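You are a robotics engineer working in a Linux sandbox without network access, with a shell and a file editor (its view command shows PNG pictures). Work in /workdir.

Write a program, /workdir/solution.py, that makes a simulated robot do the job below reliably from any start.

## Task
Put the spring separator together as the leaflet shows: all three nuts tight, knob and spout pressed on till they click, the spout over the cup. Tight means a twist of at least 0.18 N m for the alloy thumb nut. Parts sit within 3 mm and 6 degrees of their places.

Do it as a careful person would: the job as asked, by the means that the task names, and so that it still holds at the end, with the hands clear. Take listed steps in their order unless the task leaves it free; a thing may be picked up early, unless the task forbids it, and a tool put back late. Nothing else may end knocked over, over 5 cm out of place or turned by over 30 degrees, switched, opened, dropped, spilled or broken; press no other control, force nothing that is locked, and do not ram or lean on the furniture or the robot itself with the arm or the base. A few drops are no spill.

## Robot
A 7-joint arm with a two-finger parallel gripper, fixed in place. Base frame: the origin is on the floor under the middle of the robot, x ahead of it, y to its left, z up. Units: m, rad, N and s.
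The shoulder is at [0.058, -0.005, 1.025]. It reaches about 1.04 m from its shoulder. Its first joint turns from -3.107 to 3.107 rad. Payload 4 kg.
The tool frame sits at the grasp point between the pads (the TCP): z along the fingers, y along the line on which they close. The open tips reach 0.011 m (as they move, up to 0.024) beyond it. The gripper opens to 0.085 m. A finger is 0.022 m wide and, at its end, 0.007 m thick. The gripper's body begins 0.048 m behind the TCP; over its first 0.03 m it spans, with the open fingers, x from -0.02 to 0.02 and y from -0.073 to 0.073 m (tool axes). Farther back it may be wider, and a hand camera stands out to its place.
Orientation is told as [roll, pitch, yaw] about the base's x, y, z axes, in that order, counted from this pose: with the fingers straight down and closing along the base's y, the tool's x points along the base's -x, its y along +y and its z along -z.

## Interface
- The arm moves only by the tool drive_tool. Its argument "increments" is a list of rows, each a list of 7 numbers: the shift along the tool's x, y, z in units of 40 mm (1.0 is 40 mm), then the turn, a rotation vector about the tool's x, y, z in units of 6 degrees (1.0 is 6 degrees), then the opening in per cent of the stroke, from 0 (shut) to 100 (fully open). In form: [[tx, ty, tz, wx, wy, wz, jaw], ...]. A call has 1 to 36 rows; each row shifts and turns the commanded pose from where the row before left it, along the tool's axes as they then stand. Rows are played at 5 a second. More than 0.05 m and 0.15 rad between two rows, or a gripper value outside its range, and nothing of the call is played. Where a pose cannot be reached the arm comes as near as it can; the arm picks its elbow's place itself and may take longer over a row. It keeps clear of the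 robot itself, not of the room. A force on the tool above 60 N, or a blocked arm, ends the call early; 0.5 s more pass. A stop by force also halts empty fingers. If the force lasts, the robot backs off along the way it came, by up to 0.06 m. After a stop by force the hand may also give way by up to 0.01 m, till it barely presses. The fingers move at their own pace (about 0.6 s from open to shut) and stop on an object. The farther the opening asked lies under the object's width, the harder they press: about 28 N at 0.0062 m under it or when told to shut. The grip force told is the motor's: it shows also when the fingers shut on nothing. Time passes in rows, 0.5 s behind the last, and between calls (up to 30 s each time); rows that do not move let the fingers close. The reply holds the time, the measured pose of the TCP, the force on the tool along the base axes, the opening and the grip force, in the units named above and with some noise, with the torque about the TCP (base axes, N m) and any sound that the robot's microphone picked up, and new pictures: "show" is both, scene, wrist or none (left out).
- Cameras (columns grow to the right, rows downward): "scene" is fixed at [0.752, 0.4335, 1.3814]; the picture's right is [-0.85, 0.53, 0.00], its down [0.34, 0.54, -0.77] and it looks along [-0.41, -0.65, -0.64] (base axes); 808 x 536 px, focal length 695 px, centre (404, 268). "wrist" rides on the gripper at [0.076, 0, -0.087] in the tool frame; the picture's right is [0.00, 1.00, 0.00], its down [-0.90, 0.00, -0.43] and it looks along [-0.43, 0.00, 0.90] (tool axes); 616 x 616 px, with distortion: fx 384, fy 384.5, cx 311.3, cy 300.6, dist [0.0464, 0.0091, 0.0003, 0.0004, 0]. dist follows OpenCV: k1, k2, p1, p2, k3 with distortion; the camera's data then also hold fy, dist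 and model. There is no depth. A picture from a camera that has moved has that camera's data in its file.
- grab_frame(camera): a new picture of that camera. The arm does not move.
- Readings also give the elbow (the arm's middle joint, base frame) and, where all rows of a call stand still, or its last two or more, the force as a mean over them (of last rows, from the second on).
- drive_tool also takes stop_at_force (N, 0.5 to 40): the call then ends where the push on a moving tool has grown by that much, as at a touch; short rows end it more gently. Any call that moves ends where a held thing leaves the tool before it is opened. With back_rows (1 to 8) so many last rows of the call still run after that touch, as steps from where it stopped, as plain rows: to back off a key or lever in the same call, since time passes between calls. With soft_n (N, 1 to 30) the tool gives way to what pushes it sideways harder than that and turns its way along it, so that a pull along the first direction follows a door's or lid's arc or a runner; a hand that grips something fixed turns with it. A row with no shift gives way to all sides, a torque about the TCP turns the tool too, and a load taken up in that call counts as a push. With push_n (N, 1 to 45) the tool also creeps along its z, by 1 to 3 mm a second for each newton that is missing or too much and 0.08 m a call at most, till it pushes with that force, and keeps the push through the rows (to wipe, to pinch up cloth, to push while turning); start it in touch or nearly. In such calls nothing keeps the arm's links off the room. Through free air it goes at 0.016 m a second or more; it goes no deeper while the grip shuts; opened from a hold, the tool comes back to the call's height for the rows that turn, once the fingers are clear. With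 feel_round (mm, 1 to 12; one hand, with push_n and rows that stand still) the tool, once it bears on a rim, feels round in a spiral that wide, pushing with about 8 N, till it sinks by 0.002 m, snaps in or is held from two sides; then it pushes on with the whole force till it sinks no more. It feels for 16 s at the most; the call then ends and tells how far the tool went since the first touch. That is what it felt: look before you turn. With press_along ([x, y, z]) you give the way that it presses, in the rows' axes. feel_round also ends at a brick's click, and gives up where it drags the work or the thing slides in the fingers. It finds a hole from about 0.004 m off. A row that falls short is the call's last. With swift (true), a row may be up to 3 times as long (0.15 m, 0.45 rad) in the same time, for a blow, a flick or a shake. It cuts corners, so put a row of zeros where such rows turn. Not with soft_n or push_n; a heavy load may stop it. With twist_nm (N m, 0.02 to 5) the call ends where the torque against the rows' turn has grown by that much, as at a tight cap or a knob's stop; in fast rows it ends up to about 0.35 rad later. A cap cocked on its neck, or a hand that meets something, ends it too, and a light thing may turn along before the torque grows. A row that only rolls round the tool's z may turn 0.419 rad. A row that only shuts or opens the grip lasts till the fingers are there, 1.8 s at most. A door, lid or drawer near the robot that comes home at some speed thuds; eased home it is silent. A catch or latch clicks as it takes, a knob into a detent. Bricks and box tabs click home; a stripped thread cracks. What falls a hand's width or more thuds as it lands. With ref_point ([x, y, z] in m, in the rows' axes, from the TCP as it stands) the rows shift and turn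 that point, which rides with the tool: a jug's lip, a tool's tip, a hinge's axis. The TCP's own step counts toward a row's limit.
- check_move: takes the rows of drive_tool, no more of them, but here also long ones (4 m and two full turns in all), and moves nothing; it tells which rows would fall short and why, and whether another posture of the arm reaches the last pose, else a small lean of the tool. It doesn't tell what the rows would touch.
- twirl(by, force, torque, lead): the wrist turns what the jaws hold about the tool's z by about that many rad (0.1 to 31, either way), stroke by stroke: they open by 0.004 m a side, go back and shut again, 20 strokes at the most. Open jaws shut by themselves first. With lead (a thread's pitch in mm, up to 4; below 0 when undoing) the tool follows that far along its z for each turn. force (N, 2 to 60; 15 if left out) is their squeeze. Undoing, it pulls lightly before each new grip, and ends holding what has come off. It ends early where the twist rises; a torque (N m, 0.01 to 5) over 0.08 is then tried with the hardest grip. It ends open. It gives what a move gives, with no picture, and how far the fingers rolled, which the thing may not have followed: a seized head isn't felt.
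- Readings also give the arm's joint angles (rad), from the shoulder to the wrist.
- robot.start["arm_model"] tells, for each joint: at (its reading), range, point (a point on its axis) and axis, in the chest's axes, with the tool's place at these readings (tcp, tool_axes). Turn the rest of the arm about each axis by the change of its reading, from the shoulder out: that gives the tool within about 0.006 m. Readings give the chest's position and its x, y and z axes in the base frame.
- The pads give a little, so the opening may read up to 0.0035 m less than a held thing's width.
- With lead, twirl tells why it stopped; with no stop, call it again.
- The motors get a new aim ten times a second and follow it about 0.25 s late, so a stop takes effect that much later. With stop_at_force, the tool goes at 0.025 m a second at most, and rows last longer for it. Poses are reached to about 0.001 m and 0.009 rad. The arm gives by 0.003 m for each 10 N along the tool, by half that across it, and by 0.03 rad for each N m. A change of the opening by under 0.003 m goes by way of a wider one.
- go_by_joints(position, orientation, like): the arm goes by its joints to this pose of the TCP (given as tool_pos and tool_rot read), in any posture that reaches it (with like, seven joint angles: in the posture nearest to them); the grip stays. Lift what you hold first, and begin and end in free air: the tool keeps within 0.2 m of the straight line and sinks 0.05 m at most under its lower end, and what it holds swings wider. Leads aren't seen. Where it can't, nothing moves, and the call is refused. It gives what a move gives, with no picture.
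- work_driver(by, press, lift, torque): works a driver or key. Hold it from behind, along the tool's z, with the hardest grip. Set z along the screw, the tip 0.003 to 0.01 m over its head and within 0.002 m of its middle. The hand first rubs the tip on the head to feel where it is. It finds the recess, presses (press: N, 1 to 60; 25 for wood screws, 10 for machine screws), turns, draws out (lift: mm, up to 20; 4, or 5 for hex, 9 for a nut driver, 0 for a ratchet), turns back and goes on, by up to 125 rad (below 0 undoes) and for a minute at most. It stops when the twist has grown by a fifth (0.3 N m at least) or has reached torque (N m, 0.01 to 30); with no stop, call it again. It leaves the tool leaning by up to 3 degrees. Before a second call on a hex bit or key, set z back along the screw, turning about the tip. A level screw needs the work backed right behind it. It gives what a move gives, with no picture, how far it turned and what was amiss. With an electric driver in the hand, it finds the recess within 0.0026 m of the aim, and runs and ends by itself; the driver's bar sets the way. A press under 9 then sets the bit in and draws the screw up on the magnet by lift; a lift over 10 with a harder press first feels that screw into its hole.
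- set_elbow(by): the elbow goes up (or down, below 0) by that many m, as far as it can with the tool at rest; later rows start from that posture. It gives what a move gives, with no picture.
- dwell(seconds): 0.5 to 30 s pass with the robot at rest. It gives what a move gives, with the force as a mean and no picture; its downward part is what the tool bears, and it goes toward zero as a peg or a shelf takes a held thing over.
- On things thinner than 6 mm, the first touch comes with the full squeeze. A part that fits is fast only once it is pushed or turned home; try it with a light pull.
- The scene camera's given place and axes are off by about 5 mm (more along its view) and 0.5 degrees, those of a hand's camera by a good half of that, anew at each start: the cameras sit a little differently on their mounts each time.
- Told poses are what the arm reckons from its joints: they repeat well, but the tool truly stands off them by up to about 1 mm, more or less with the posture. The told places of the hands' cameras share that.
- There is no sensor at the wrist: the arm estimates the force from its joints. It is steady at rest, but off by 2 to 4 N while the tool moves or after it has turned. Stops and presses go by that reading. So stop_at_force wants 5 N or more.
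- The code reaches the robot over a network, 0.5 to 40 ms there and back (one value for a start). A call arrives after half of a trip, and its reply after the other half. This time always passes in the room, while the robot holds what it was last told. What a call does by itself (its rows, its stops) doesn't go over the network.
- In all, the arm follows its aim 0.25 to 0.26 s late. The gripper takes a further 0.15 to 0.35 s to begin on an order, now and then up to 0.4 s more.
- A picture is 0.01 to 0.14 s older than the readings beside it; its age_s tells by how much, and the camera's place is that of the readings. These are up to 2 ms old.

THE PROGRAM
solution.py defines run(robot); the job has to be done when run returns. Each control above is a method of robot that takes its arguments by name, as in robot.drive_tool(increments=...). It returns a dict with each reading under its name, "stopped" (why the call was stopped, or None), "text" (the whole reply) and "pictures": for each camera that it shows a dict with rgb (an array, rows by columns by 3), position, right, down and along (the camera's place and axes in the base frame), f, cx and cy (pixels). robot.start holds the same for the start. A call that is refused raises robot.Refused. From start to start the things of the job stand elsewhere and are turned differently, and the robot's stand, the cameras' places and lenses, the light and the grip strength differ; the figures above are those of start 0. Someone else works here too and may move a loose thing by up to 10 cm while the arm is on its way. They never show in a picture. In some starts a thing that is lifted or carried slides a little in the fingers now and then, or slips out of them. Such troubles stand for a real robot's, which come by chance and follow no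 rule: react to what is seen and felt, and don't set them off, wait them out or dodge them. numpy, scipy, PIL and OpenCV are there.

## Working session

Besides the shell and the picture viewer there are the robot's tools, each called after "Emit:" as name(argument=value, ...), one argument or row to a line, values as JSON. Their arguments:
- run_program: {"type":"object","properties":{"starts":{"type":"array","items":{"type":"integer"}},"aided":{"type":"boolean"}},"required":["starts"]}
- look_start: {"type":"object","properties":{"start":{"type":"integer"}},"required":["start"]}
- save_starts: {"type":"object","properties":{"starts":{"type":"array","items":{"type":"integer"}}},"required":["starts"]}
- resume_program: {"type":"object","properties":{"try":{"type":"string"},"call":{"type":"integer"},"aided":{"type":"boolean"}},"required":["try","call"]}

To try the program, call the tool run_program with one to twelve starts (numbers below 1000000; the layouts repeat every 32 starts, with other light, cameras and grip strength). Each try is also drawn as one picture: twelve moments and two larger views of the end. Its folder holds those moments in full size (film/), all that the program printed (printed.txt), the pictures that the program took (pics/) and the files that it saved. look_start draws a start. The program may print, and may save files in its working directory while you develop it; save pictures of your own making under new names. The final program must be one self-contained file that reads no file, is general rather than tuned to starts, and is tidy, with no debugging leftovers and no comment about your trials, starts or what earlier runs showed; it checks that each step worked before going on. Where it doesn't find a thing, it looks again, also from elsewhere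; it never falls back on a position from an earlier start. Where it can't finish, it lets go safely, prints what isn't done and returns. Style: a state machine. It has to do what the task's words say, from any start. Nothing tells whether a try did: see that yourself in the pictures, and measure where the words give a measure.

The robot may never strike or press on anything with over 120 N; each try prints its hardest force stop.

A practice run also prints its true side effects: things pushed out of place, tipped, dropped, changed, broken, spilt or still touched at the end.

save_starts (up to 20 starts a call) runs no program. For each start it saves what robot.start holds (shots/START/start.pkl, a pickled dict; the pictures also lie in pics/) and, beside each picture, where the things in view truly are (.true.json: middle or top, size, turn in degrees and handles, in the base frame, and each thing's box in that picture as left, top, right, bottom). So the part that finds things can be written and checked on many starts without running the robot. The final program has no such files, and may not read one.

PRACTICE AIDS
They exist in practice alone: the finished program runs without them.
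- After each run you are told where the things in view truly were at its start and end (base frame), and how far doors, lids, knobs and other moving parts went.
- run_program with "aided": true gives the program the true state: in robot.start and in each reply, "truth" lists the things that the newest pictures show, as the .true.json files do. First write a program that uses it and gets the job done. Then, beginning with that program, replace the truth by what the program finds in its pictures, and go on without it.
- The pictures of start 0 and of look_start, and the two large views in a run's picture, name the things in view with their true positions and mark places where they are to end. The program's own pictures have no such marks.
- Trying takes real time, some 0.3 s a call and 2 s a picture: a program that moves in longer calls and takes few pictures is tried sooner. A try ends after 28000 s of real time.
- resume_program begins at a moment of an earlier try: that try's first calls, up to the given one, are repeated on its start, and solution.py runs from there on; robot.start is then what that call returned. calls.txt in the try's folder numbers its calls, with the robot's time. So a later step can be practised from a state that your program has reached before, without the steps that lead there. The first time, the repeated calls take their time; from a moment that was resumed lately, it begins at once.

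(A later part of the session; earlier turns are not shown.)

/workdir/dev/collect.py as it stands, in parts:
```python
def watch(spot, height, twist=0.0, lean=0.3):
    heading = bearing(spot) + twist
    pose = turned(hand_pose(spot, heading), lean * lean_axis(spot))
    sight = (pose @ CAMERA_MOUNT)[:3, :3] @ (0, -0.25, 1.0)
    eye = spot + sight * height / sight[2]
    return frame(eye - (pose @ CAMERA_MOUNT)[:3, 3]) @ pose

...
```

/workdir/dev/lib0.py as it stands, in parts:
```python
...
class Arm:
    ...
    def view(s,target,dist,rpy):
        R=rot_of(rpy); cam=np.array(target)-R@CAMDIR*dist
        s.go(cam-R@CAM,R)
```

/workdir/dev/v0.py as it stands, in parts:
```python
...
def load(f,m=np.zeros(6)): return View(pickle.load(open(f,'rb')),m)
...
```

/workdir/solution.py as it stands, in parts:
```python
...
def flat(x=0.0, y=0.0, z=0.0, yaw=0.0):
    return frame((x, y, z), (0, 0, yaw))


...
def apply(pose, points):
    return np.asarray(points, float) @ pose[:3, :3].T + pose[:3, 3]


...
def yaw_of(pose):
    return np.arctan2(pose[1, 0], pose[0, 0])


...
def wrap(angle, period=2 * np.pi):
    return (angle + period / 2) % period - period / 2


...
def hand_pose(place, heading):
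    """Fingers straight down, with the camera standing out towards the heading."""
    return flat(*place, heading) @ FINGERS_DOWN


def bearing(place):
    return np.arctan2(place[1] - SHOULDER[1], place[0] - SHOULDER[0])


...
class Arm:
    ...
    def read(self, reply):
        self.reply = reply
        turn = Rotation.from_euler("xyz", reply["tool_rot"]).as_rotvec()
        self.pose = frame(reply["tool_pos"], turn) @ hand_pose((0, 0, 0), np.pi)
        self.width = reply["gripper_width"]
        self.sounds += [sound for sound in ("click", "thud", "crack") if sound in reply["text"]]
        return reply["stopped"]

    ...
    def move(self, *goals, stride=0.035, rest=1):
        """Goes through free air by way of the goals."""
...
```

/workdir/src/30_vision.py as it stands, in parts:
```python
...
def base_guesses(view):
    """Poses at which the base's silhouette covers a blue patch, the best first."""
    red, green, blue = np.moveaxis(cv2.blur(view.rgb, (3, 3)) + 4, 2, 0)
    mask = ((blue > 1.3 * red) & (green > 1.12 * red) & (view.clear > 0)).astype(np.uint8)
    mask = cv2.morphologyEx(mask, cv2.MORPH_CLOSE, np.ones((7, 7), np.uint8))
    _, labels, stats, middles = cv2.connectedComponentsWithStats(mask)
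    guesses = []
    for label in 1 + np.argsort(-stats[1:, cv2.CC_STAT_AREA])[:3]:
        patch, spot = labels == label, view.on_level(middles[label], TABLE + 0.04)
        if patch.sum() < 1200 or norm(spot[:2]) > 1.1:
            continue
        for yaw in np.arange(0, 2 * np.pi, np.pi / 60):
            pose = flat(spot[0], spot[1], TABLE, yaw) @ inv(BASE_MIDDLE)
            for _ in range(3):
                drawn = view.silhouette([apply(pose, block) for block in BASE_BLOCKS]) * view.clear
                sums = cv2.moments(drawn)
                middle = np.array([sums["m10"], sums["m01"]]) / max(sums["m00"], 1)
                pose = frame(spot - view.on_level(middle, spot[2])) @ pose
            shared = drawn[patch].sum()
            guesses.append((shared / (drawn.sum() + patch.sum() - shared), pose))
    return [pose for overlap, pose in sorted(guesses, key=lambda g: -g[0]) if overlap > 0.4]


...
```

```bash
cd /workdir; cat dev/log.py dev/collect.py dev/t_base.py dev/mont.py; cat shots/3/pics/000_scene.true.json | head -c 5000
```

```text
# ---- development only
import pickle as _pk, time as _tm
np.set_printoptions(precision=4, suppress=True, linewidth=200)
_LOG = []; _N = [0]; _TRUTH = {}
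_SKIP=('time_s','tool_pos','tool_rot','force','moment','gripper_width','finger_force','joint angles','elbow','chest position','chest axes','text','pictures','truth','stopped',"joints allow a turn about the tool's z of",'mean force','taken')
class _Robot:
    def __init__(s, r):
        s.r = r; s.start = r.start; s.Refused = r.Refused; s.f = open('trace.txt', 'w'); s.t0 = _tm.time(); s.truth = r.start.get('truth')
    def __getattr__(s, name):
        def call(**k):
            _N[0] += 1
            opts = {a: (len(b) if a == 'increments' else b) for a, b in k.items() if a not in ('like', 'position', 'orientation', 'press_along')}
            try: l = getattr(s.r, name)(**k)
            except s.r.Refused as e:
                print(_N[0], name, opts, 'REFUSED', e, file=s.f, flush=True); _N[0] -= 1; raise
            s.truth = l.get('truth'); s.last = l
            if 'tool_pos' in l:
                s.pos = l['tool_pos']
                near = [(t['name'].split()[-1], t['centre'], t['yaw'], t['tilt']) for t in s.truth or [] if 'centre' in t and 'base' not in t['name'] and 'holder' not in t['name'] and norm((np.array(t['centre']) - s.pos + [0, 0, 0.025]) * [1, 1, 2]) < 0.05]
                print(_N[0], name[:5], *[f'{a[:4]}={b}' for a, b in opts.items()], 't', l['time_s'], l['tool_pos'], l['tool_rot'], 'F', l['force'], 'w', l['gripper_width'], l['finger_force'], 'q', [round(q, 2) for q in l['joint angles'][2:]], (l['stopped'] or '')[:110],
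                      {a: b for a, b in l.items() if a not in _SKIP and not a.startswith('stopped')} or '', near or '', file=s.f, flush=True)
            else: print(_N[0], name, opts, 'view', len(_LOG), 'real', round(_tm.time() - s.t0), file=s.f, flush=True)
            return l
        return call
_look = Arm.look
def _look2(self):
    v = _look(self); pic = {k: b for k, b in self.robot.last['pictures']['wrist'].items() if k != 'rgb'}
    _LOG.append(dict(n=_N[0], pic=pic, tool=self.pose, width=self.width, mount=self.mount, truth=self.robot.truth, tag=getattr(self, 'tag', '')))
    _pk.dump(_LOG, open('views.pkl', 'wb')); return v
Arm.look = _look2

def watch(spot, height, twist=0.0, lean=0.3):
    heading = bearing(spot) + twist
    pose = turned(hand_pose(spot, heading), lean * lean_axis(spot))
    sight = (pose @ CAMERA_MOUNT)[:3, :3] @ (0, -0.25, 1.0)
    eye = spot + sight * height / sight[2]
    return frame(eye - (pose @ CAMERA_MOUNT)[:3, 3]) @ pose

def run(robot):
    robot = _Robot(robot); arm = Arm(robot); t0 = _tm.time()
    base = base_guesses(View.fixed(robot.start['pictures']['scene']))[0]
    print('scene', base[:2, 3], yaw_of(base), _tm.time() - t0)
    arm.jump(watch(apply(base, [-0.04, 0, 0]), 0.42)); arm.follow([arm.aim]); arm.tag = 'survey'
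    v = arm.look(); views = [v]
    fits = [fit_base([v], g, reaches=(8, 5, 3)) for g in base_guesses(v)[:3]]
    base, _, q = max(fits, key=lambda f: f[2]); print('wrist', base[:2, 3], yaw_of(base), [round(f[2], 2) for f in fits])
    things = {}
    for x, y in ((-0.18, 0.17), (0.05, 0.17), (0.05, -0.25), (-0.18, -0.25)):
        arm.move(watch(apply(base, [x, y, 0]), 0.44), rest=2); views.append(arm.look())
        for t in robot.truth or []: things[t['name'], tuple(np.round(t['centre'], 1))] = t
    arm.tag = 'cal'; cal = []
    for k, tw in enumerate((-2.3, -0.8, 0.8, 2.3)):
        p = apply(base, [-0.02, 0, 0.185]); T = hand_pose(p, bearing(p) + tw)
        arm.move(*([raised(T, 0.05)] if k == 0 else []), T, rest=2); cal.append(arm.look())
    base, arm.mount, q = fit_base(cal + views[:1], base, arm.mount, (12, 8, 5, 3, 2))
    d = inv(CAMERA_MOUNT) @ arm.mount
    print('cal', base[:2, 3], yaw_of(base), q, d[:3, 3] * 1000, turn_of(d) * 1000)
    print([(np.round((fit_base([v], base)[0] - base)[:2, 3] * 1000, 2).tolist()) for v in cal + views])
    if not CLOSE: return
    arm.jaw = 0.06; arm.move(raised(arm.aim, 0.02)); rng = np.random.default_rng(int(base[0, 3] * 1e6))
    ts = [t for t in things.values() if any(n in t['name'] for n in ('brass collar', 'orange rotor', 'clear drum', 'drum cover', 'inlet funnel', 'catch cup', 'alloy thumb', 'outlet spout', 'speed knob')) and norm(np.array(t['centre'][:2]) - base[:2, 3]) < 0.55]
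    ts.sort(key=lambda t: np.arctan2(*(np.array(t['centre'][:2]) - base[:2, 3]))); tw = 2.0
    for t in ts:
        p = np.array([*t['centre'][:2], t['foot_top_z'][1] + 0.065]); loc = apply(inv(base), p)
        if abs(loc[1]) < 0.17 and -0.14 < loc[0]: p[2] = 0.89
        p[2] = max(p[2], 0.83); tw = np.clip(tw + rng.uniform(-0.7, 0.7), 1.3 if loc[0] > 0.05 else -2.5, 2.6)
        T = hand_pose(p, bearing(p) + tw); arm.tag = t['name']
        try: arm.move(raised(arm.aim, max(0, 0.92 - arm.aim[2, 3])), raised(T, 0.92 - p[2]), T, rest=2, stride=0.045)
        except Trouble as e: print(t['name'], e)
        arm.look()
    print('real', _tm.time() - t0)
import sys; sys.path.insert(0,'/workdir')
from solution import *
import pickle,time
for s in range(32):
    d=pickle.load(open(f'/workdir/shots/{s}/start.pkl','rb')); t=time.time()
    g=base_guesses(View.fixed(d['pictures']['scene']))
    print(s,(g[0]@BASE_MIDDLE)[:2,3].round(3),round(np.degrees(yaw_of(g[0]))),round(time.time()-t,1),end=' | ' if s%4<3 else '\n')
import sys, cv2, numpy as np
# usage: mont.py out cols scale [crop x0,y0,x1,y1|-] files...
out,cols,scale,crop=sys.argv[1],int(sys.argv[2]),float(sys.argv[3]),sys.argv[4]
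ims=[]
for f in sys.argv[5:]:
    c=crop
    if '@' in f: f,c=f.split('@')
    im=cv2.imread(f)
    if c!='-':
        x0,y0,x1,y1=map(int,c.split(',')); im=im[y0:y1,x0:x1]
    im=cv2.resize(im,None,fx=scale,fy=scale,interpolation=cv2.INTER_CUBIC if scale>1 else cv2.INTER_AREA)
    if ims: im=cv2.resize(im,ims[0].shape[1::-1],interpolation=cv2.INTER_CUBIC)
    cv2.putText(im,f.replace('runs/','').replace('pics/','').replace('.png','')[-34:],(3,12),0,0.4,(0,255,255),1)
    ims.append(im)
while len(ims)%cols: ims.append(np.zeros_like(ims[0]))
cv2.imwrite(out,np.vstack([np.hstack(ims[i:i+cols]) for i in range(0,len(ims),cols)]))
{"time_s": 0.0, "things": [{"name": "brass collar", "centre": [0.432, 0.278, 0.735], "size": [0.024, 0.024, 0.01], "yaw": -25.0, "tilt": 0, "foot_top_z": [0.73, 0.74], "box": [337, 274, 350, 287]}, {"name": "orange rotor", "centre": [0.478, 0.407, 0.74], "size": [0.07, 0.07, 0.02], "yaw": -173.0, "tilt": 0, "foot_top_z": [0.73, 0.75], "box": [351, 228, 385, 251]}, {"name": "clear drum", "centre": [0.608, 0.402, 0.762], "size": [0.084, 0.084, 0.065], "yaw": -116.0, "tilt": 0, "foot_top_z": [0.73, 0.795], "box": [410, 204, 453, 250]}, {"name": "white drum cover", "centre": [0.634, 0.007, 0.742], "size": [0.146, 0.09, 0.024], "yaw": 80.0, "tilt": 0, "foot_top_z": [0.73, 0.754], "box": [427, 352, 490, 428]}, {"name": "yellow inlet funnel", "centre": [0.736, 0.095, 0.761], "size": [0.056, 0.056, 0.05], "yaw": 90.0, "tilt": 0, "foot_top_z": [0.736, 0.786], "box": [500, 315, 534, 347]}, {"name": "red catch cup", "centre": [0.77, 0.429, 0.761], "size": [0.052, 0.051, 0.062], "yaw": -129.0, "tilt": 0, "foot_top_z": [0.73, 0.792], "box": [497, 201, 523, 238]}, {"name": "alloy thumb nut", "centre": [0.749, 0.179, 0.737], "size": [0.026, 0.026, 0.015], "yaw": 112.0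, "tilt": 0, "foot_top_z": [0.73, 0.745], "box": [507, 305, 522, 316]}, {"name": "alloy thumb nut", "centre": [0.491, 0.004, 0.737], "size": [0.026, 0.026, 0.015], "yaw": 44.0, "tilt": 0, "foot_top_z": [0.73, 0.745], "box": [366, 380, 382, 396]}, {"name": "alloy thumb nut", "centre": [0.41, 0.101, 0.737], "size": [0.026, 0.026, 0.015], "yaw": 33.0, "tilt": 0, "foot_top_z": [0.73, 0.745], "box": [319, 338, 335, 353]}, {"name": "grey outlet spout", "centre": [0.737, -0.016, 0.765], "size": [0.021, 0.097, 0.057], "yaw": 0.0, "tilt": 0, "foot_top_z": [0.736, 0.793], "box": [515, 360, 536, 414]}, {"name": "black speed knob", "centre": [0.475, -0.073, 0.739], "size": [0.022, 0.022, 0.018], "yaw": 50.0, "tilt": 0, "foot_top_z": [0.73, 0.748], "box": [356, 418, 370, 436]}]}
```

```bash
cd /workdir; python dev/mont.py dev/a.png 4 0.5 - $(for s in 0 3 4 5 6 7 8 9 10 11 12 13 14 15 26 29; do echo shots/$s/pics/000_scene.png; done)
```

```text
(no output)
```

View /workdir/dev/a.png

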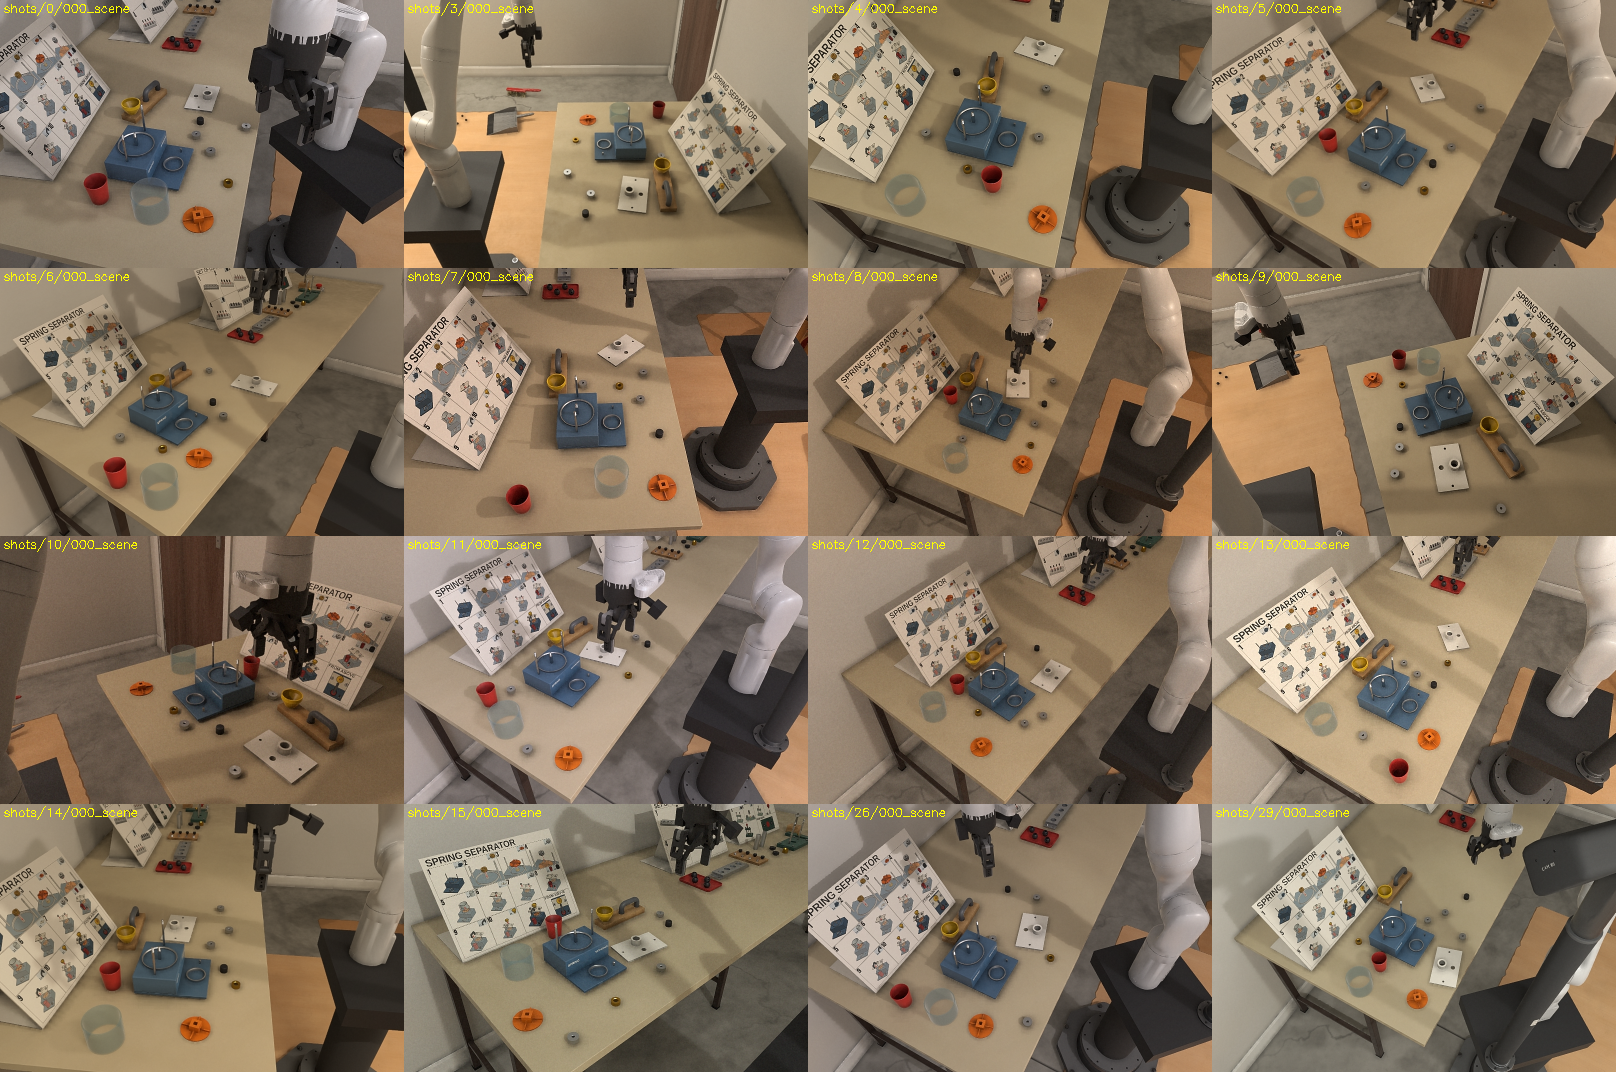

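```bash
cd /workdir; cat > dev/t1.py <<'E'
import pickle,numpy as np,cv2
ims=[]
for s in range(32):
    d=pickle.load(open(f'/workdir/shots/{s}/start.pkl','rb')); rgb=cv2.blur(np.asarray(d['pictures']['scene']['rgb'],np.float32),(3,3))+8
    c=np.log(rgb[...,2]/rgb[...,0]); m=np.median(c)
    print(s,round(m,2),round(np.percentile(c,99.5)-m,2),round(np.percentile(c,95)-m,2),end=' | ')
    c=c-m
    ims.append(cv2.resize(np.dstack([c>0.4,c>0.5,c>0.6]).astype(np.uint8)*255,None,fx=.3,fy=.3,interpolation=cv2.INTER_AREA))
cv2.imwrite('dev/a.png',np.vstack([np.hstack(ims[i:i+4]) for i in range(0,32,4)]))
E
python dev/t1.py
```

```text
0 -0.13 0.6 0.15 | 1 -0.11 0.57 0.11 | 2 -0.21 0.59 0.1 | 3 -0.28 0.49 0.13 | 4 -0.34 0.65 0.21 | 5 -0.3 0.59 0.12 | 6 -0.29 0.6 0.12 | 7 -0.4 0.7 0.26 | 8 -0.39 0.56 0.11 | 9 -0.32 0.55 0.16 | 10 -0.36 0.58 0.13 | 11 -0.13 0.59 0.11 | 12 -0.27 0.57 0.1 | 13 -0.23 0.57 0.11 | 14 -0.32 0.6 0.14 | 15 -0.19 0.64 0.14 | 16 -0.28 0.55 0.09 | 17 -0.21 0.52 0.13 | 18 -0.22 0.52 0.14 | 19 -0.17 0.56 0.1 | 20 -0.26 0.61 0.16 | 21 -0.27 0.58 0.14 | 22 -0.33 0.57 0.16 | 23 -0.13 0.55 0.17 | 24 -0.27 0.59 0.15 | 25 -0.27 0.56 0.15 | 26 -0.15 0.57 0.12 | 27 -0.22 0.56 0.12 | 28 -0.15 0.56 0.11 | 29 -0.14 0.55 0.1 | 30 -0.23 0.57 0.11 | 31 -0.21 0.56 0.11 | 
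```

View /workdir/dev/a.png

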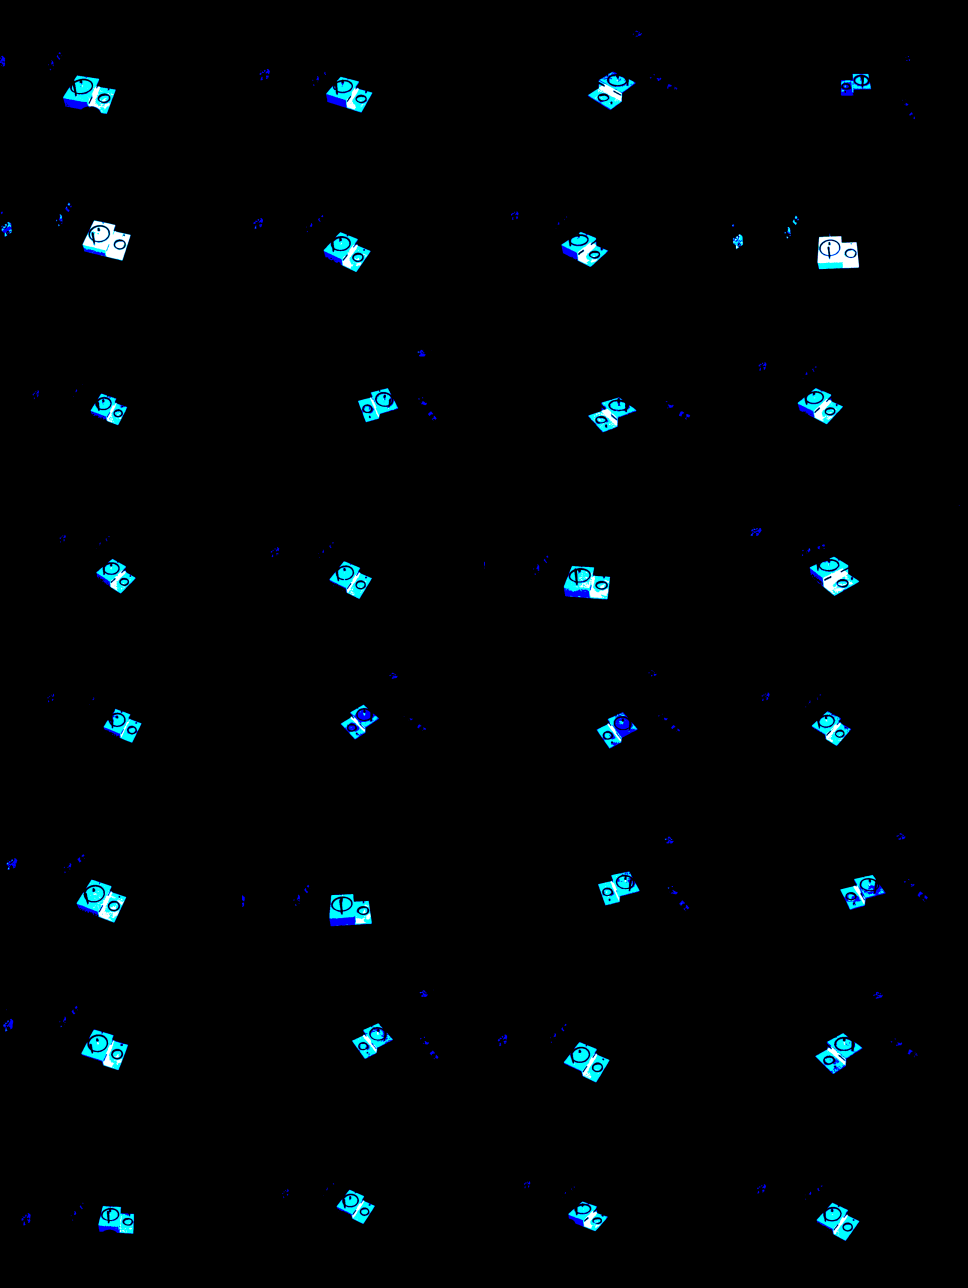

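```bash
cd /workdir; python - <<'E'
import re
p='src/30_vision.py'; s=open(p).read()
s=s.replace('''    red, green, blue = np.moveaxis(cv2.blur(view.rgb, (3, 3)) + 4, 2, 0)
    mask = ((blue > 1.3 * red) & (green > 1.12 * red) & (view.clear > 0)).astype(np.uint8)
''','''    red, _, blue = np.moveaxis(cv2.blur(view.rgb, (3, 3)) + 8, 2, 0)
    mask = ((blue / red > 1.4 * np.median(blue / red)) & (view.clear > 0)).astype(np.uint8)
''')
open(p,'w').write(s)
E
cat src/[1-4]*.py dev/log.py dev/collect.py > solution.py; echo "CLOSE=True" >> solution.py; python dev/t_base.py; cat shots/3/pics/000_wrist.true.json | head -c 600; grep -o '"name": "[^"]*"' shots/*/pics/*.true.json | cut -d: -f3 | sort | uniq -c
```

```text
0 [ 0.513 -0.198] -42 0.3 | 1 [0.555 0.236] 3 0.3 | 2 [0.656 0.203] 3 0.3 | 3 [0.57  0.256] 3 0.3
4 [0.603 0.232] 0 0.3 | 5 [0.495 0.255] 3 0.3 | 6 [0.652 0.125] 3 0.3 | 7 [0.648 0.231] 0 0.3
8 [0.6   0.135] 3 0.3 | 9 [0.591 0.291] 0 0.3 | 10 [0.596 0.249] 3 0.3 | 11 [0.55  0.298] 6 0.3
12 [0.546 0.226] 3 0.3 | 13 [0.543 0.249] 3 0.3 | 14 [0.604 0.155] 3 0.3 | 15 [0.659 0.187] 0 0.3
16 [0.497 0.083] -3 0.3 | 17 [0.502 0.1  ] 0 0.3 | 18 [0.565 0.276] 45 0.3 | 19 [0.551 0.128] 3 0.3
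20 [0.595 0.293] 3 0.3 | 21 [0.608 0.241] 3 0.3 | 22 [0.601 0.258] 3 0.3 | 23 [0.641 0.097] 0 0.3
24 [0.55  0.127] 0 0.3 | 25 [0.602 0.306] 3 0.3 | 26 [ 0.515 -0.188] -45 0.3 | 27 [0.539 0.237] 0 0.3
28 [0.596 0.133] 3 0.3 | 29 [0.436 0.338] 45 0.3 | 30 [0.631 0.157] 3 0.3 | 31 [0.498 0.294] 3 0.3
{"time_s": 0.0, "things": [{"name": "brass collar", "centre": [0.432, 0.278, 0.735], "size": [0.024, 0.024, 0.01], "yaw": -25.0, "tilt": 0, "foot_top_z": [0.73, 0.74], "box": [143, 352, 168, 372]}, {"name": "orange rotor", "centre": [0.478, 0.407, 0.74], "size": [0.07, 0.07, 0.02], "yaw": -173.0, "tilt": 0, "foot_top_z": [0.73, 0.75], "box": [248, 369, 311, 422]}, {"name": "clear drum", "centre": [0.608, 0.402, 0.762], "size": [0.084, 0.084, 0.065], "yaw": -116.0, "tilt": 0, "foot_top_z": [0.73, 0.795], "box": [237, 452, 313, 553]}, {"name": "white drum cover", "centre": [0.634, 0.007, 0.742],    192  "alloy thumb nut"
     64  "black speed knob"
     44  "blue separator base"
     64  "brass collar"
     64  "clear drum"
     24  "funnel and spout holder"
     64  "grey outlet spout"
     64  "orange rotor"
      2  "red barrel tray"
     64  "red catch cup"
      4  "spring separator leaflet"
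     64  "white drum cover"
     64  "yellow inlet funnel"
```

Emit:
run_program(
  starts=[2,3],
  aided=true,
)

```text
start 2: the program ran to its end; ended at 68 s after 42 calls; force stops 0; side effects: none; picture: runs/009_start2/film.png
truly, at the start (base frame, m): brass collar middle [0.662, 0.385, 0.735], turned 74.0 degrees; orange rotor middle [0.459, 0.343, 0.74], turned 168.0 degrees; clear drum middle [0.558, 0.384, 0.762], turned -1.0 degrees; white drum cover middle [0.648, -0.15, 0.742], turned 166.0 degrees; yellow inlet funnel middle [0.789, 0.047, 0.761], turned 93.0 degrees; red catch cup middle [0.776, 0.324, 0.761], turned -174.0 degrees; alloy thumb nut middle [0.49, 0.056, 0.737], turned -140.0 degrees; alloy thumb nut middle [0.614, 0.053, 0.737], turned -96.0 degrees; alloy thumb nut middle [0.636, 0.304, 0.737], turned 14.0 degrees; grey outlet spout middle [0.795, -0.064, 0.765], turned 3.0 degrees; black speed knob middle [0.463, -0.005, 0.739], turned -16.0 degrees
truly, at the end (base frame, m): clear drum middle [0.558, 0.384, 0.762], turned -1.0 degrees; white drum cover middle [0.648, -0.15, 0.742], turned 166.0 degrees; yellow inlet funnel middle [0.789, 0.047, 0.761], turned 93.0 degrees; red catch cup middle [0.776, 0.324, 0.761], turned -174.0 degrees; alloy thumb nut middle [0.49, 0.056, 0.737], turned -140.0 degrees; alloy thumb nut middle [0.614, 0.053, 0.737], turned -96.0 degrees; grey outlet spout middle [0.795, -0.064, 0.765], turned 3.0 degrees; black speed knob middle [0.463, -0.005, 0.739], turned -16.0 degrees; funnel and spout holder middle [0.792, -0.023, 0.739], turned -87.0 degrees; spring separator leaflet middle [0.943, 0.137, 0.863], turned -92.0 degrees; blue separator base middle [0.647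, 0.19, 0.803], turned -90.0 degrees
scene [0.6936 0.2055] 0.05235987755982988 0.26668262481689453
wrist [0.6856 0.1914] -0.0023594210727620165 [np.float64(0.91), np.float64(0.91), np.float64(0.9)]
cal [0.6849 0.1907] 0.02138979434934563 0.8840673575129534 [-0.6879  2.2626 -3.3487] [ -1.1356   9.5221 -21.2898]
[[-0.07, -0.01], [-0.03, -0.09], [-0.04, 0.14], [0.22, -0.07], [-0.1, 0.07], [-0.13, 1.88], [1.51, 3.01], [2.55, -2.76], [1.72, -2.18]]
real 61.16925239562988

start 3: the program ran to its end; ended at 66 s after 42 calls; force stops 0; side effects: none; picture: runs/009_start3/film.png
truly, at the start (base frame, m): brass collar middle [0.432, 0.278, 0.735], turned -25.0 degrees; orange rotor middle [0.478, 0.407, 0.74], turned -173.0 degrees; clear drum middle [0.608, 0.402, 0.762], turned -116.0 degrees; white drum cover middle [0.634, 0.007, 0.742], turned 80.0 degrees; yellow inlet funnel middle [0.736, 0.095, 0.761], turned 90.0 degrees; red catch cup middle [0.77, 0.429, 0.761], turned -129.0 degrees; alloy thumb nut middle [0.749, 0.179, 0.737], turned 112.0 degrees; alloy thumb nut middle [0.491, 0.004, 0.737], turned 44.0 degrees; alloy thumb nut middle [0.41, 0.101, 0.737], turned 33.0 degrees; grey outlet spout middle [0.737, -0.016, 0.765], turned 0.0 degrees; black speed knob middle [0.475, -0.073, 0.739], turned 50.0 degrees
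truly, at the end (base frame, m): brass collar middle [0.432, 0.278, 0.735], turned -25.0 degrees; orange rotor middle [0.478, 0.407, 0.74], turned -173.0 degrees; clear drum middle [0.608, 0.402, 0.762], turned -116.0 degrees; white drum cover middle [0.634, 0.007, 0.742], turned 80.0 degrees; yellow inlet funnel middle [0.736, 0.095, 0.761], turned 90.0 degrees; red catch cup middle [0.77, 0.429, 0.761], turned -129.0 degrees; alloy thumb nut middle [0.491, 0.004, 0.737], turned 44.0 degrees; alloy thumb nut middle [0.41, 0.101, 0.737], turned 33.0 degrees; grey outlet spout middle [0.737, -0.016, 0.765], turned 0.0 degrees; black speed knob middle [0.475, -0.073, 0.739], turned 50.0 degrees; funnel and spout holder middle [0.737, 0.025, 0.739], turned -90.0 degrees; spring separator leaflet middle [0.938, 0.146, 0.863], turned -77.0 degrees; blue separator base middle [0.598, 0.24, 0.803], turned -90.0 degrees
scene [0.6078 0.2583] 0.05235987755982988 0.29274678230285645
wrist [0.6405 0.2354] 0.0043100570402171065 [np.float64(0.86), np.float64(0.86), np.float64(0.86)]
cal [0.6349 0.2403] 0.012521828597365541 0.8861818329475779 [-5.1888  2.9136  1.4854] [ -0.1575  -0.7382 -10.4609]
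[[0.05, 0.07], [-0.4, -0.11], [0.04, 0.14], [0.11, -0.04], [-0.21, 0.1], [8.05, -3.15], [6.64, -4.94], [2.61, -7.81], [1.59, -6.74]]
real 60.68234300613403
```

```bash
cd /workdir; ls -la --time-style=full-iso runs/009_start2/trace.txt runs/009_start3/trace.txt; python dev/mont.py dev/a.png 5 0.55 - runs/009_start3/pics/*wrist.png; cut -c1-220 runs/009_start3/trace.txt
```

```text
-rw-r--r-- 1 agent agent 4055 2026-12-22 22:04:04.104092129 +0000 runs/009_start2/trace.txt
-rw-r--r-- 1 agent agent 4053 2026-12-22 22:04:03.260092094 +0000 runs/009_start3/trace.txt
1 go_by t 7.0 [0.4876, 0.2158, 1.0443] [0.002, 0.297, -2.67] F [-2.0, 1.1, -4.1] w 0.0851 0.1 q [-0.26, 1.66, 0.08, 0.97, -0.07]   
2 drive incr=1 t 7.8 [0.4876, 0.2159, 1.0443] [0.002, 0.295, -2.67] F [-2.2, 0.2, -4.4] w 0.0851 0.0 q [-0.26, 1.66, 0.08, 0.97, -0.07]   
3 grab_frame {'camera': 'wrist'} view 0 real 6
4 drive incr=7 t 10.0 [0.395, 0.3394, 1.0646] [-0.002, 0.304, -2.353] F [1.1, -0.9, -4.8] w 0.0851 0.1 q [-0.4, 1.62, 0.12, 1.02, -0.1]   
5 grab_frame {'camera': 'wrist'} view 1 real 9
6 drive incr=9 t 12.4 [0.6121, 0.356, 1.0641] [0.002, 0.302, -2.566] F [-1.0, -0.6, -6.1] w 0.0851 0.1 q [-0.3, 0.94, 0.22, 1.27, -0.11]   
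7 grab_frame {'camera': 'wrist'} view 2 real 12
8 drive incr=13 t 15.5 [0.5998, -0.0123, 1.0641] [0.0, 0.302, 3.119] F [-1.7, 1.0, -4.0] w 0.0851 0.1 q [-0.12, 1.43, 0.06, 1.07, -0.04]   
9 grab_frame {'camera': 'wrist'} view 3 real 15
10 drive incr=9 t 17.9 [0.3692, -0.0116, 1.0642] [0.002, 0.303, 3.103] F [-0.8, -1.9, -3.4] w 0.0851 0.1 q [-0.1, 2.02, -0.04, 1.02, 0.04]   
11 grab_frame {'camera': 'wrist'} view 4 real 17
12 drive incr=28 t 24.0 [0.62, 0.2356, 0.9146] [-0.004, 0.001, 1.236] F [-0.5, 0.9, -1.4] w 0.0851 0.1 q [-0.05, 1.04, 0.04, 1.28, -2.33]   
13 grab_frame {'camera': 'wrist'} view 5 real 22
14 drive incr=14 t 27.4 [0.6205, 0.2346, 0.9147] [0.002, 0.0, 2.738] F [-1.0, -0.5, -3.8] w 0.0851 0.1 q [-0.39, 1.03, 0.3, 1.31, -0.98]   
15 grab_frame {'camera': 'wrist'} view 6 real 26
16 drive incr=15 t 30.9 [0.6198, 0.2353, 0.9144] [0.0, 0.0, -1.946] F [-1.4, -0.9, -2.9] w 0.0851 0.0 q [-0.75, 1.02, 0.59, 1.38, 0.46]   
17 grab_frame {'camera': 'wrist'} view 7 real 29
18 drive incr=14 t 34.3 [0.62, 0.2351, 0.914] [0.003, 0.0, -0.447] F [0.4, 0.9, -1.2] w 0.0851 0.0 q [-1.02, 1.03, 0.81, 1.46, 1.85]   
19 grab_frame {'camera': 'wrist'} view 8 real 32
20 drive incr=2 t 36.1 [0.6204, 0.2349, 0.9348] [0.003, 0.0, -0.447] F [0.6, 1.2, -1.2] w 0.0598 0.0 q [-1.02, 0.99, 0.8, 1.5, 1.87]   
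21 drive incr=11 t 39.0 [0.6331, 0.0071, 0.8297] [0.0, -0.001, -0.923] F [-0.8, -1.2, -2.5] w 0.0598 0.1 q [-0.93, 1.3, 0.83, 1.21, 1.66]   
22 grab_frame {'camera': 'wrist'} view 9 real 36
23 drive incr=13 t 42.1 [0.474, -0.0727, 0.8297] [0.0, 0.004, -1.791] F [-0.8, 0.1, -2.2] w 0.0598 0.0 q [-0.79, 1.88, 0.67, 0.83, 0.91]   
24 grab_frame {'camera': 'wrist'} view 10 real 39
25 drive incr=9 t 44.5 [0.4903, 0.0046, 0.8298] [0.0, 0.0, -1.728] F [-0.6, 0.4, -2.8] w 0.0598 0.1 q [-0.79, 1.85, 0.67, 0.85, 0.79]   
26 grab_frame {'camera': 'wrist'} view 11 real 41
27 drive incr=11 t 47.2 [0.4091, 0.1015, 0.8299] [-0.002, -0.004, -1.786] F [0.4, -0.6, -2.4] w 0.0598 0.0 q [-0.78, 2.06, 0.66, 0.73, 0.42]   
28 grab_frame {'camera': 'wrist'} view 12 real 44
29 drive incr=14 t 50.6 [0.4316, 0.2785, 0.8295] [-0.003, 0.0, -0.836] F [0.1, -0.1, -2.4] w 0.0605 0.1 q [-0.97, 1.72, 0.83, 1.02, 0.96]   
30 grab_frame {'camera': 'wrist'} view 13 real 47
31 drive incr=10 t 53.1 [0.4783, 0.4071, 0.8294] [-0.002, 0.002, -0.512] F [1.5, 0.2, -0.4] w 0.0598 0.1 q [-0.99, 1.24, 0.88, 1.26, 1.31]   
32 grab_frame {'camera': 'wrist'} view 14 real 49
33 drive incr=8 t 55.4 [0.608, 0.4015, 0.89] [0.002, 0.0, -0.812] F [-0.4, 1.0, -0.7] w 0.0598 0.0 q [-0.92, 0.6, 0.82, 1.57, 1.44]   
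34 grab_frame {'camera': 'wrist'} view 15 real 51
35 drive incr=11 t 58.3 [0.7702, 0.4282, 0.8568] [0.354, -0.089, -0.798] F [-0.9, 1.1, -1.3] w 0.0598 0.0 q [-0.82, 0.24, 0.83, 1.27, 1.71]   
36 grab_frame {'camera': 'wrist'} view 16 real 54
37 drive incr=14 t 61.7 [0.7488, 0.1786, 0.8893] [0.009, -0.01, -0.656] F [0.6, -0.3, -1.5] w 0.0598 0.0 q [-0.85, 0.25, 0.81, 1.69, 2.12]   
38 grab_frame {'camera': 'wrist'} view 17 real 56
39 drive incr=9 t 64.0 [0.7352, 0.0946, 0.8895] [0.003, -0.001, -1.204] F [-1.7, 0.4, -1.8] w 0.0598 0.0 q [-0.89, 0.58, 0.8, 1.57, 1.55]   
40 grab_frame {'camera': 'wrist'} view 18 real 58
41 drive incr=8 t 66.2 [0.7372, -0.0164, 0.858] [0.002, 0.0, -1.269] F [-0.7, 0.1, -2.3] w 0.0605 0.1 q [-0.89, 0.68, 0.81, 1.49, 1.61]   
42 grab_frame {'camera': 'wrist'} view 19 real 61
```

View /workdir/dev/a.png

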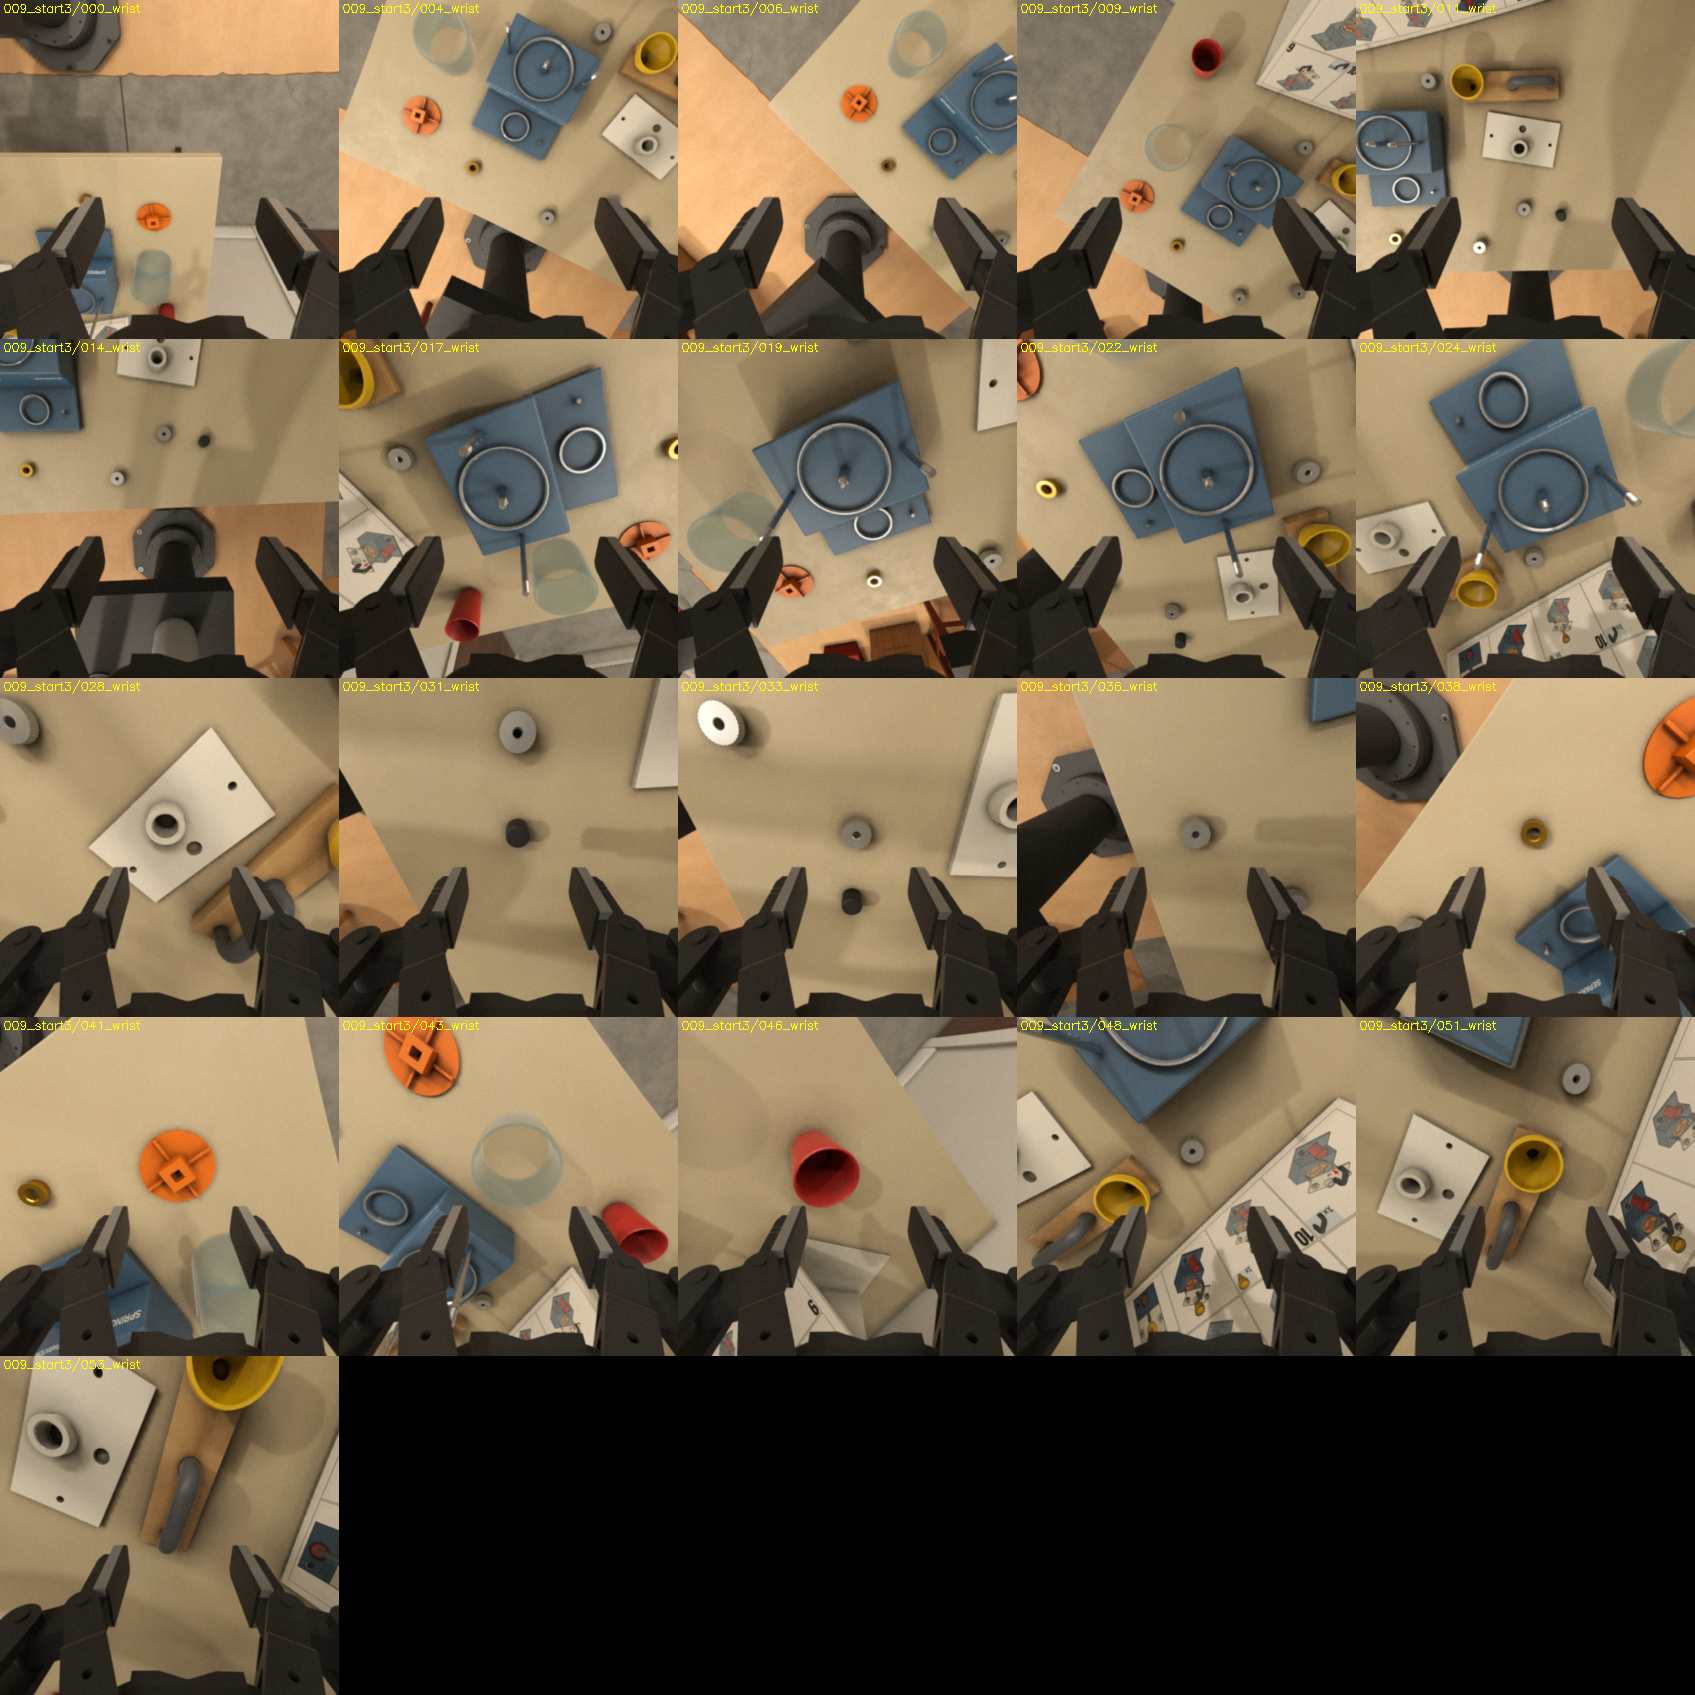

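```bash
cd /workdir; python - <<'E'
p='dev/collect.py'; s=open(p).read()
s=s.replace('''((-0.18, 0.17), (0.05, 0.17), (0.05, -0.25), (-0.18, -0.25)):
        arm.move(watch(apply(base, [x, y, 0]), 0.44), rest=2)''','''((-0.14, 0.16), (0.05, 0.16), (0.05, -0.24), (-0.14, -0.24)):
        sp = apply(base, [x, y, 0]); arm.move(watch(sp, 0.44, wrap(yaw_of(base) - bearing(sp))), rest=2)''')
s=s.replace('''T = hand_pose(p, bearing(p) + tw)
        arm.move(*([''','''T = hand_pose(p, bearing(p) + tw) @ flat(-0.02, 0.05 * (-1) ** k)
        arm.move(*([''')
s=s.replace('cal + views[:1]','cal + views')
s=s.replace("    print([(np","    if 0: print([(np").replace("    print('scene'","    if 0: print('scene'").replace("; print('wrist', base[:2, 3], yaw_of(base), [round(f[2], 2) for f in fits])","")
open(p,'w').write(s)
E
cat src/[1-4]*.py dev/log.py dev/collect.py > solution.py; echo "CLOSE=True" >> solution.py
```

```text
(no output)
```

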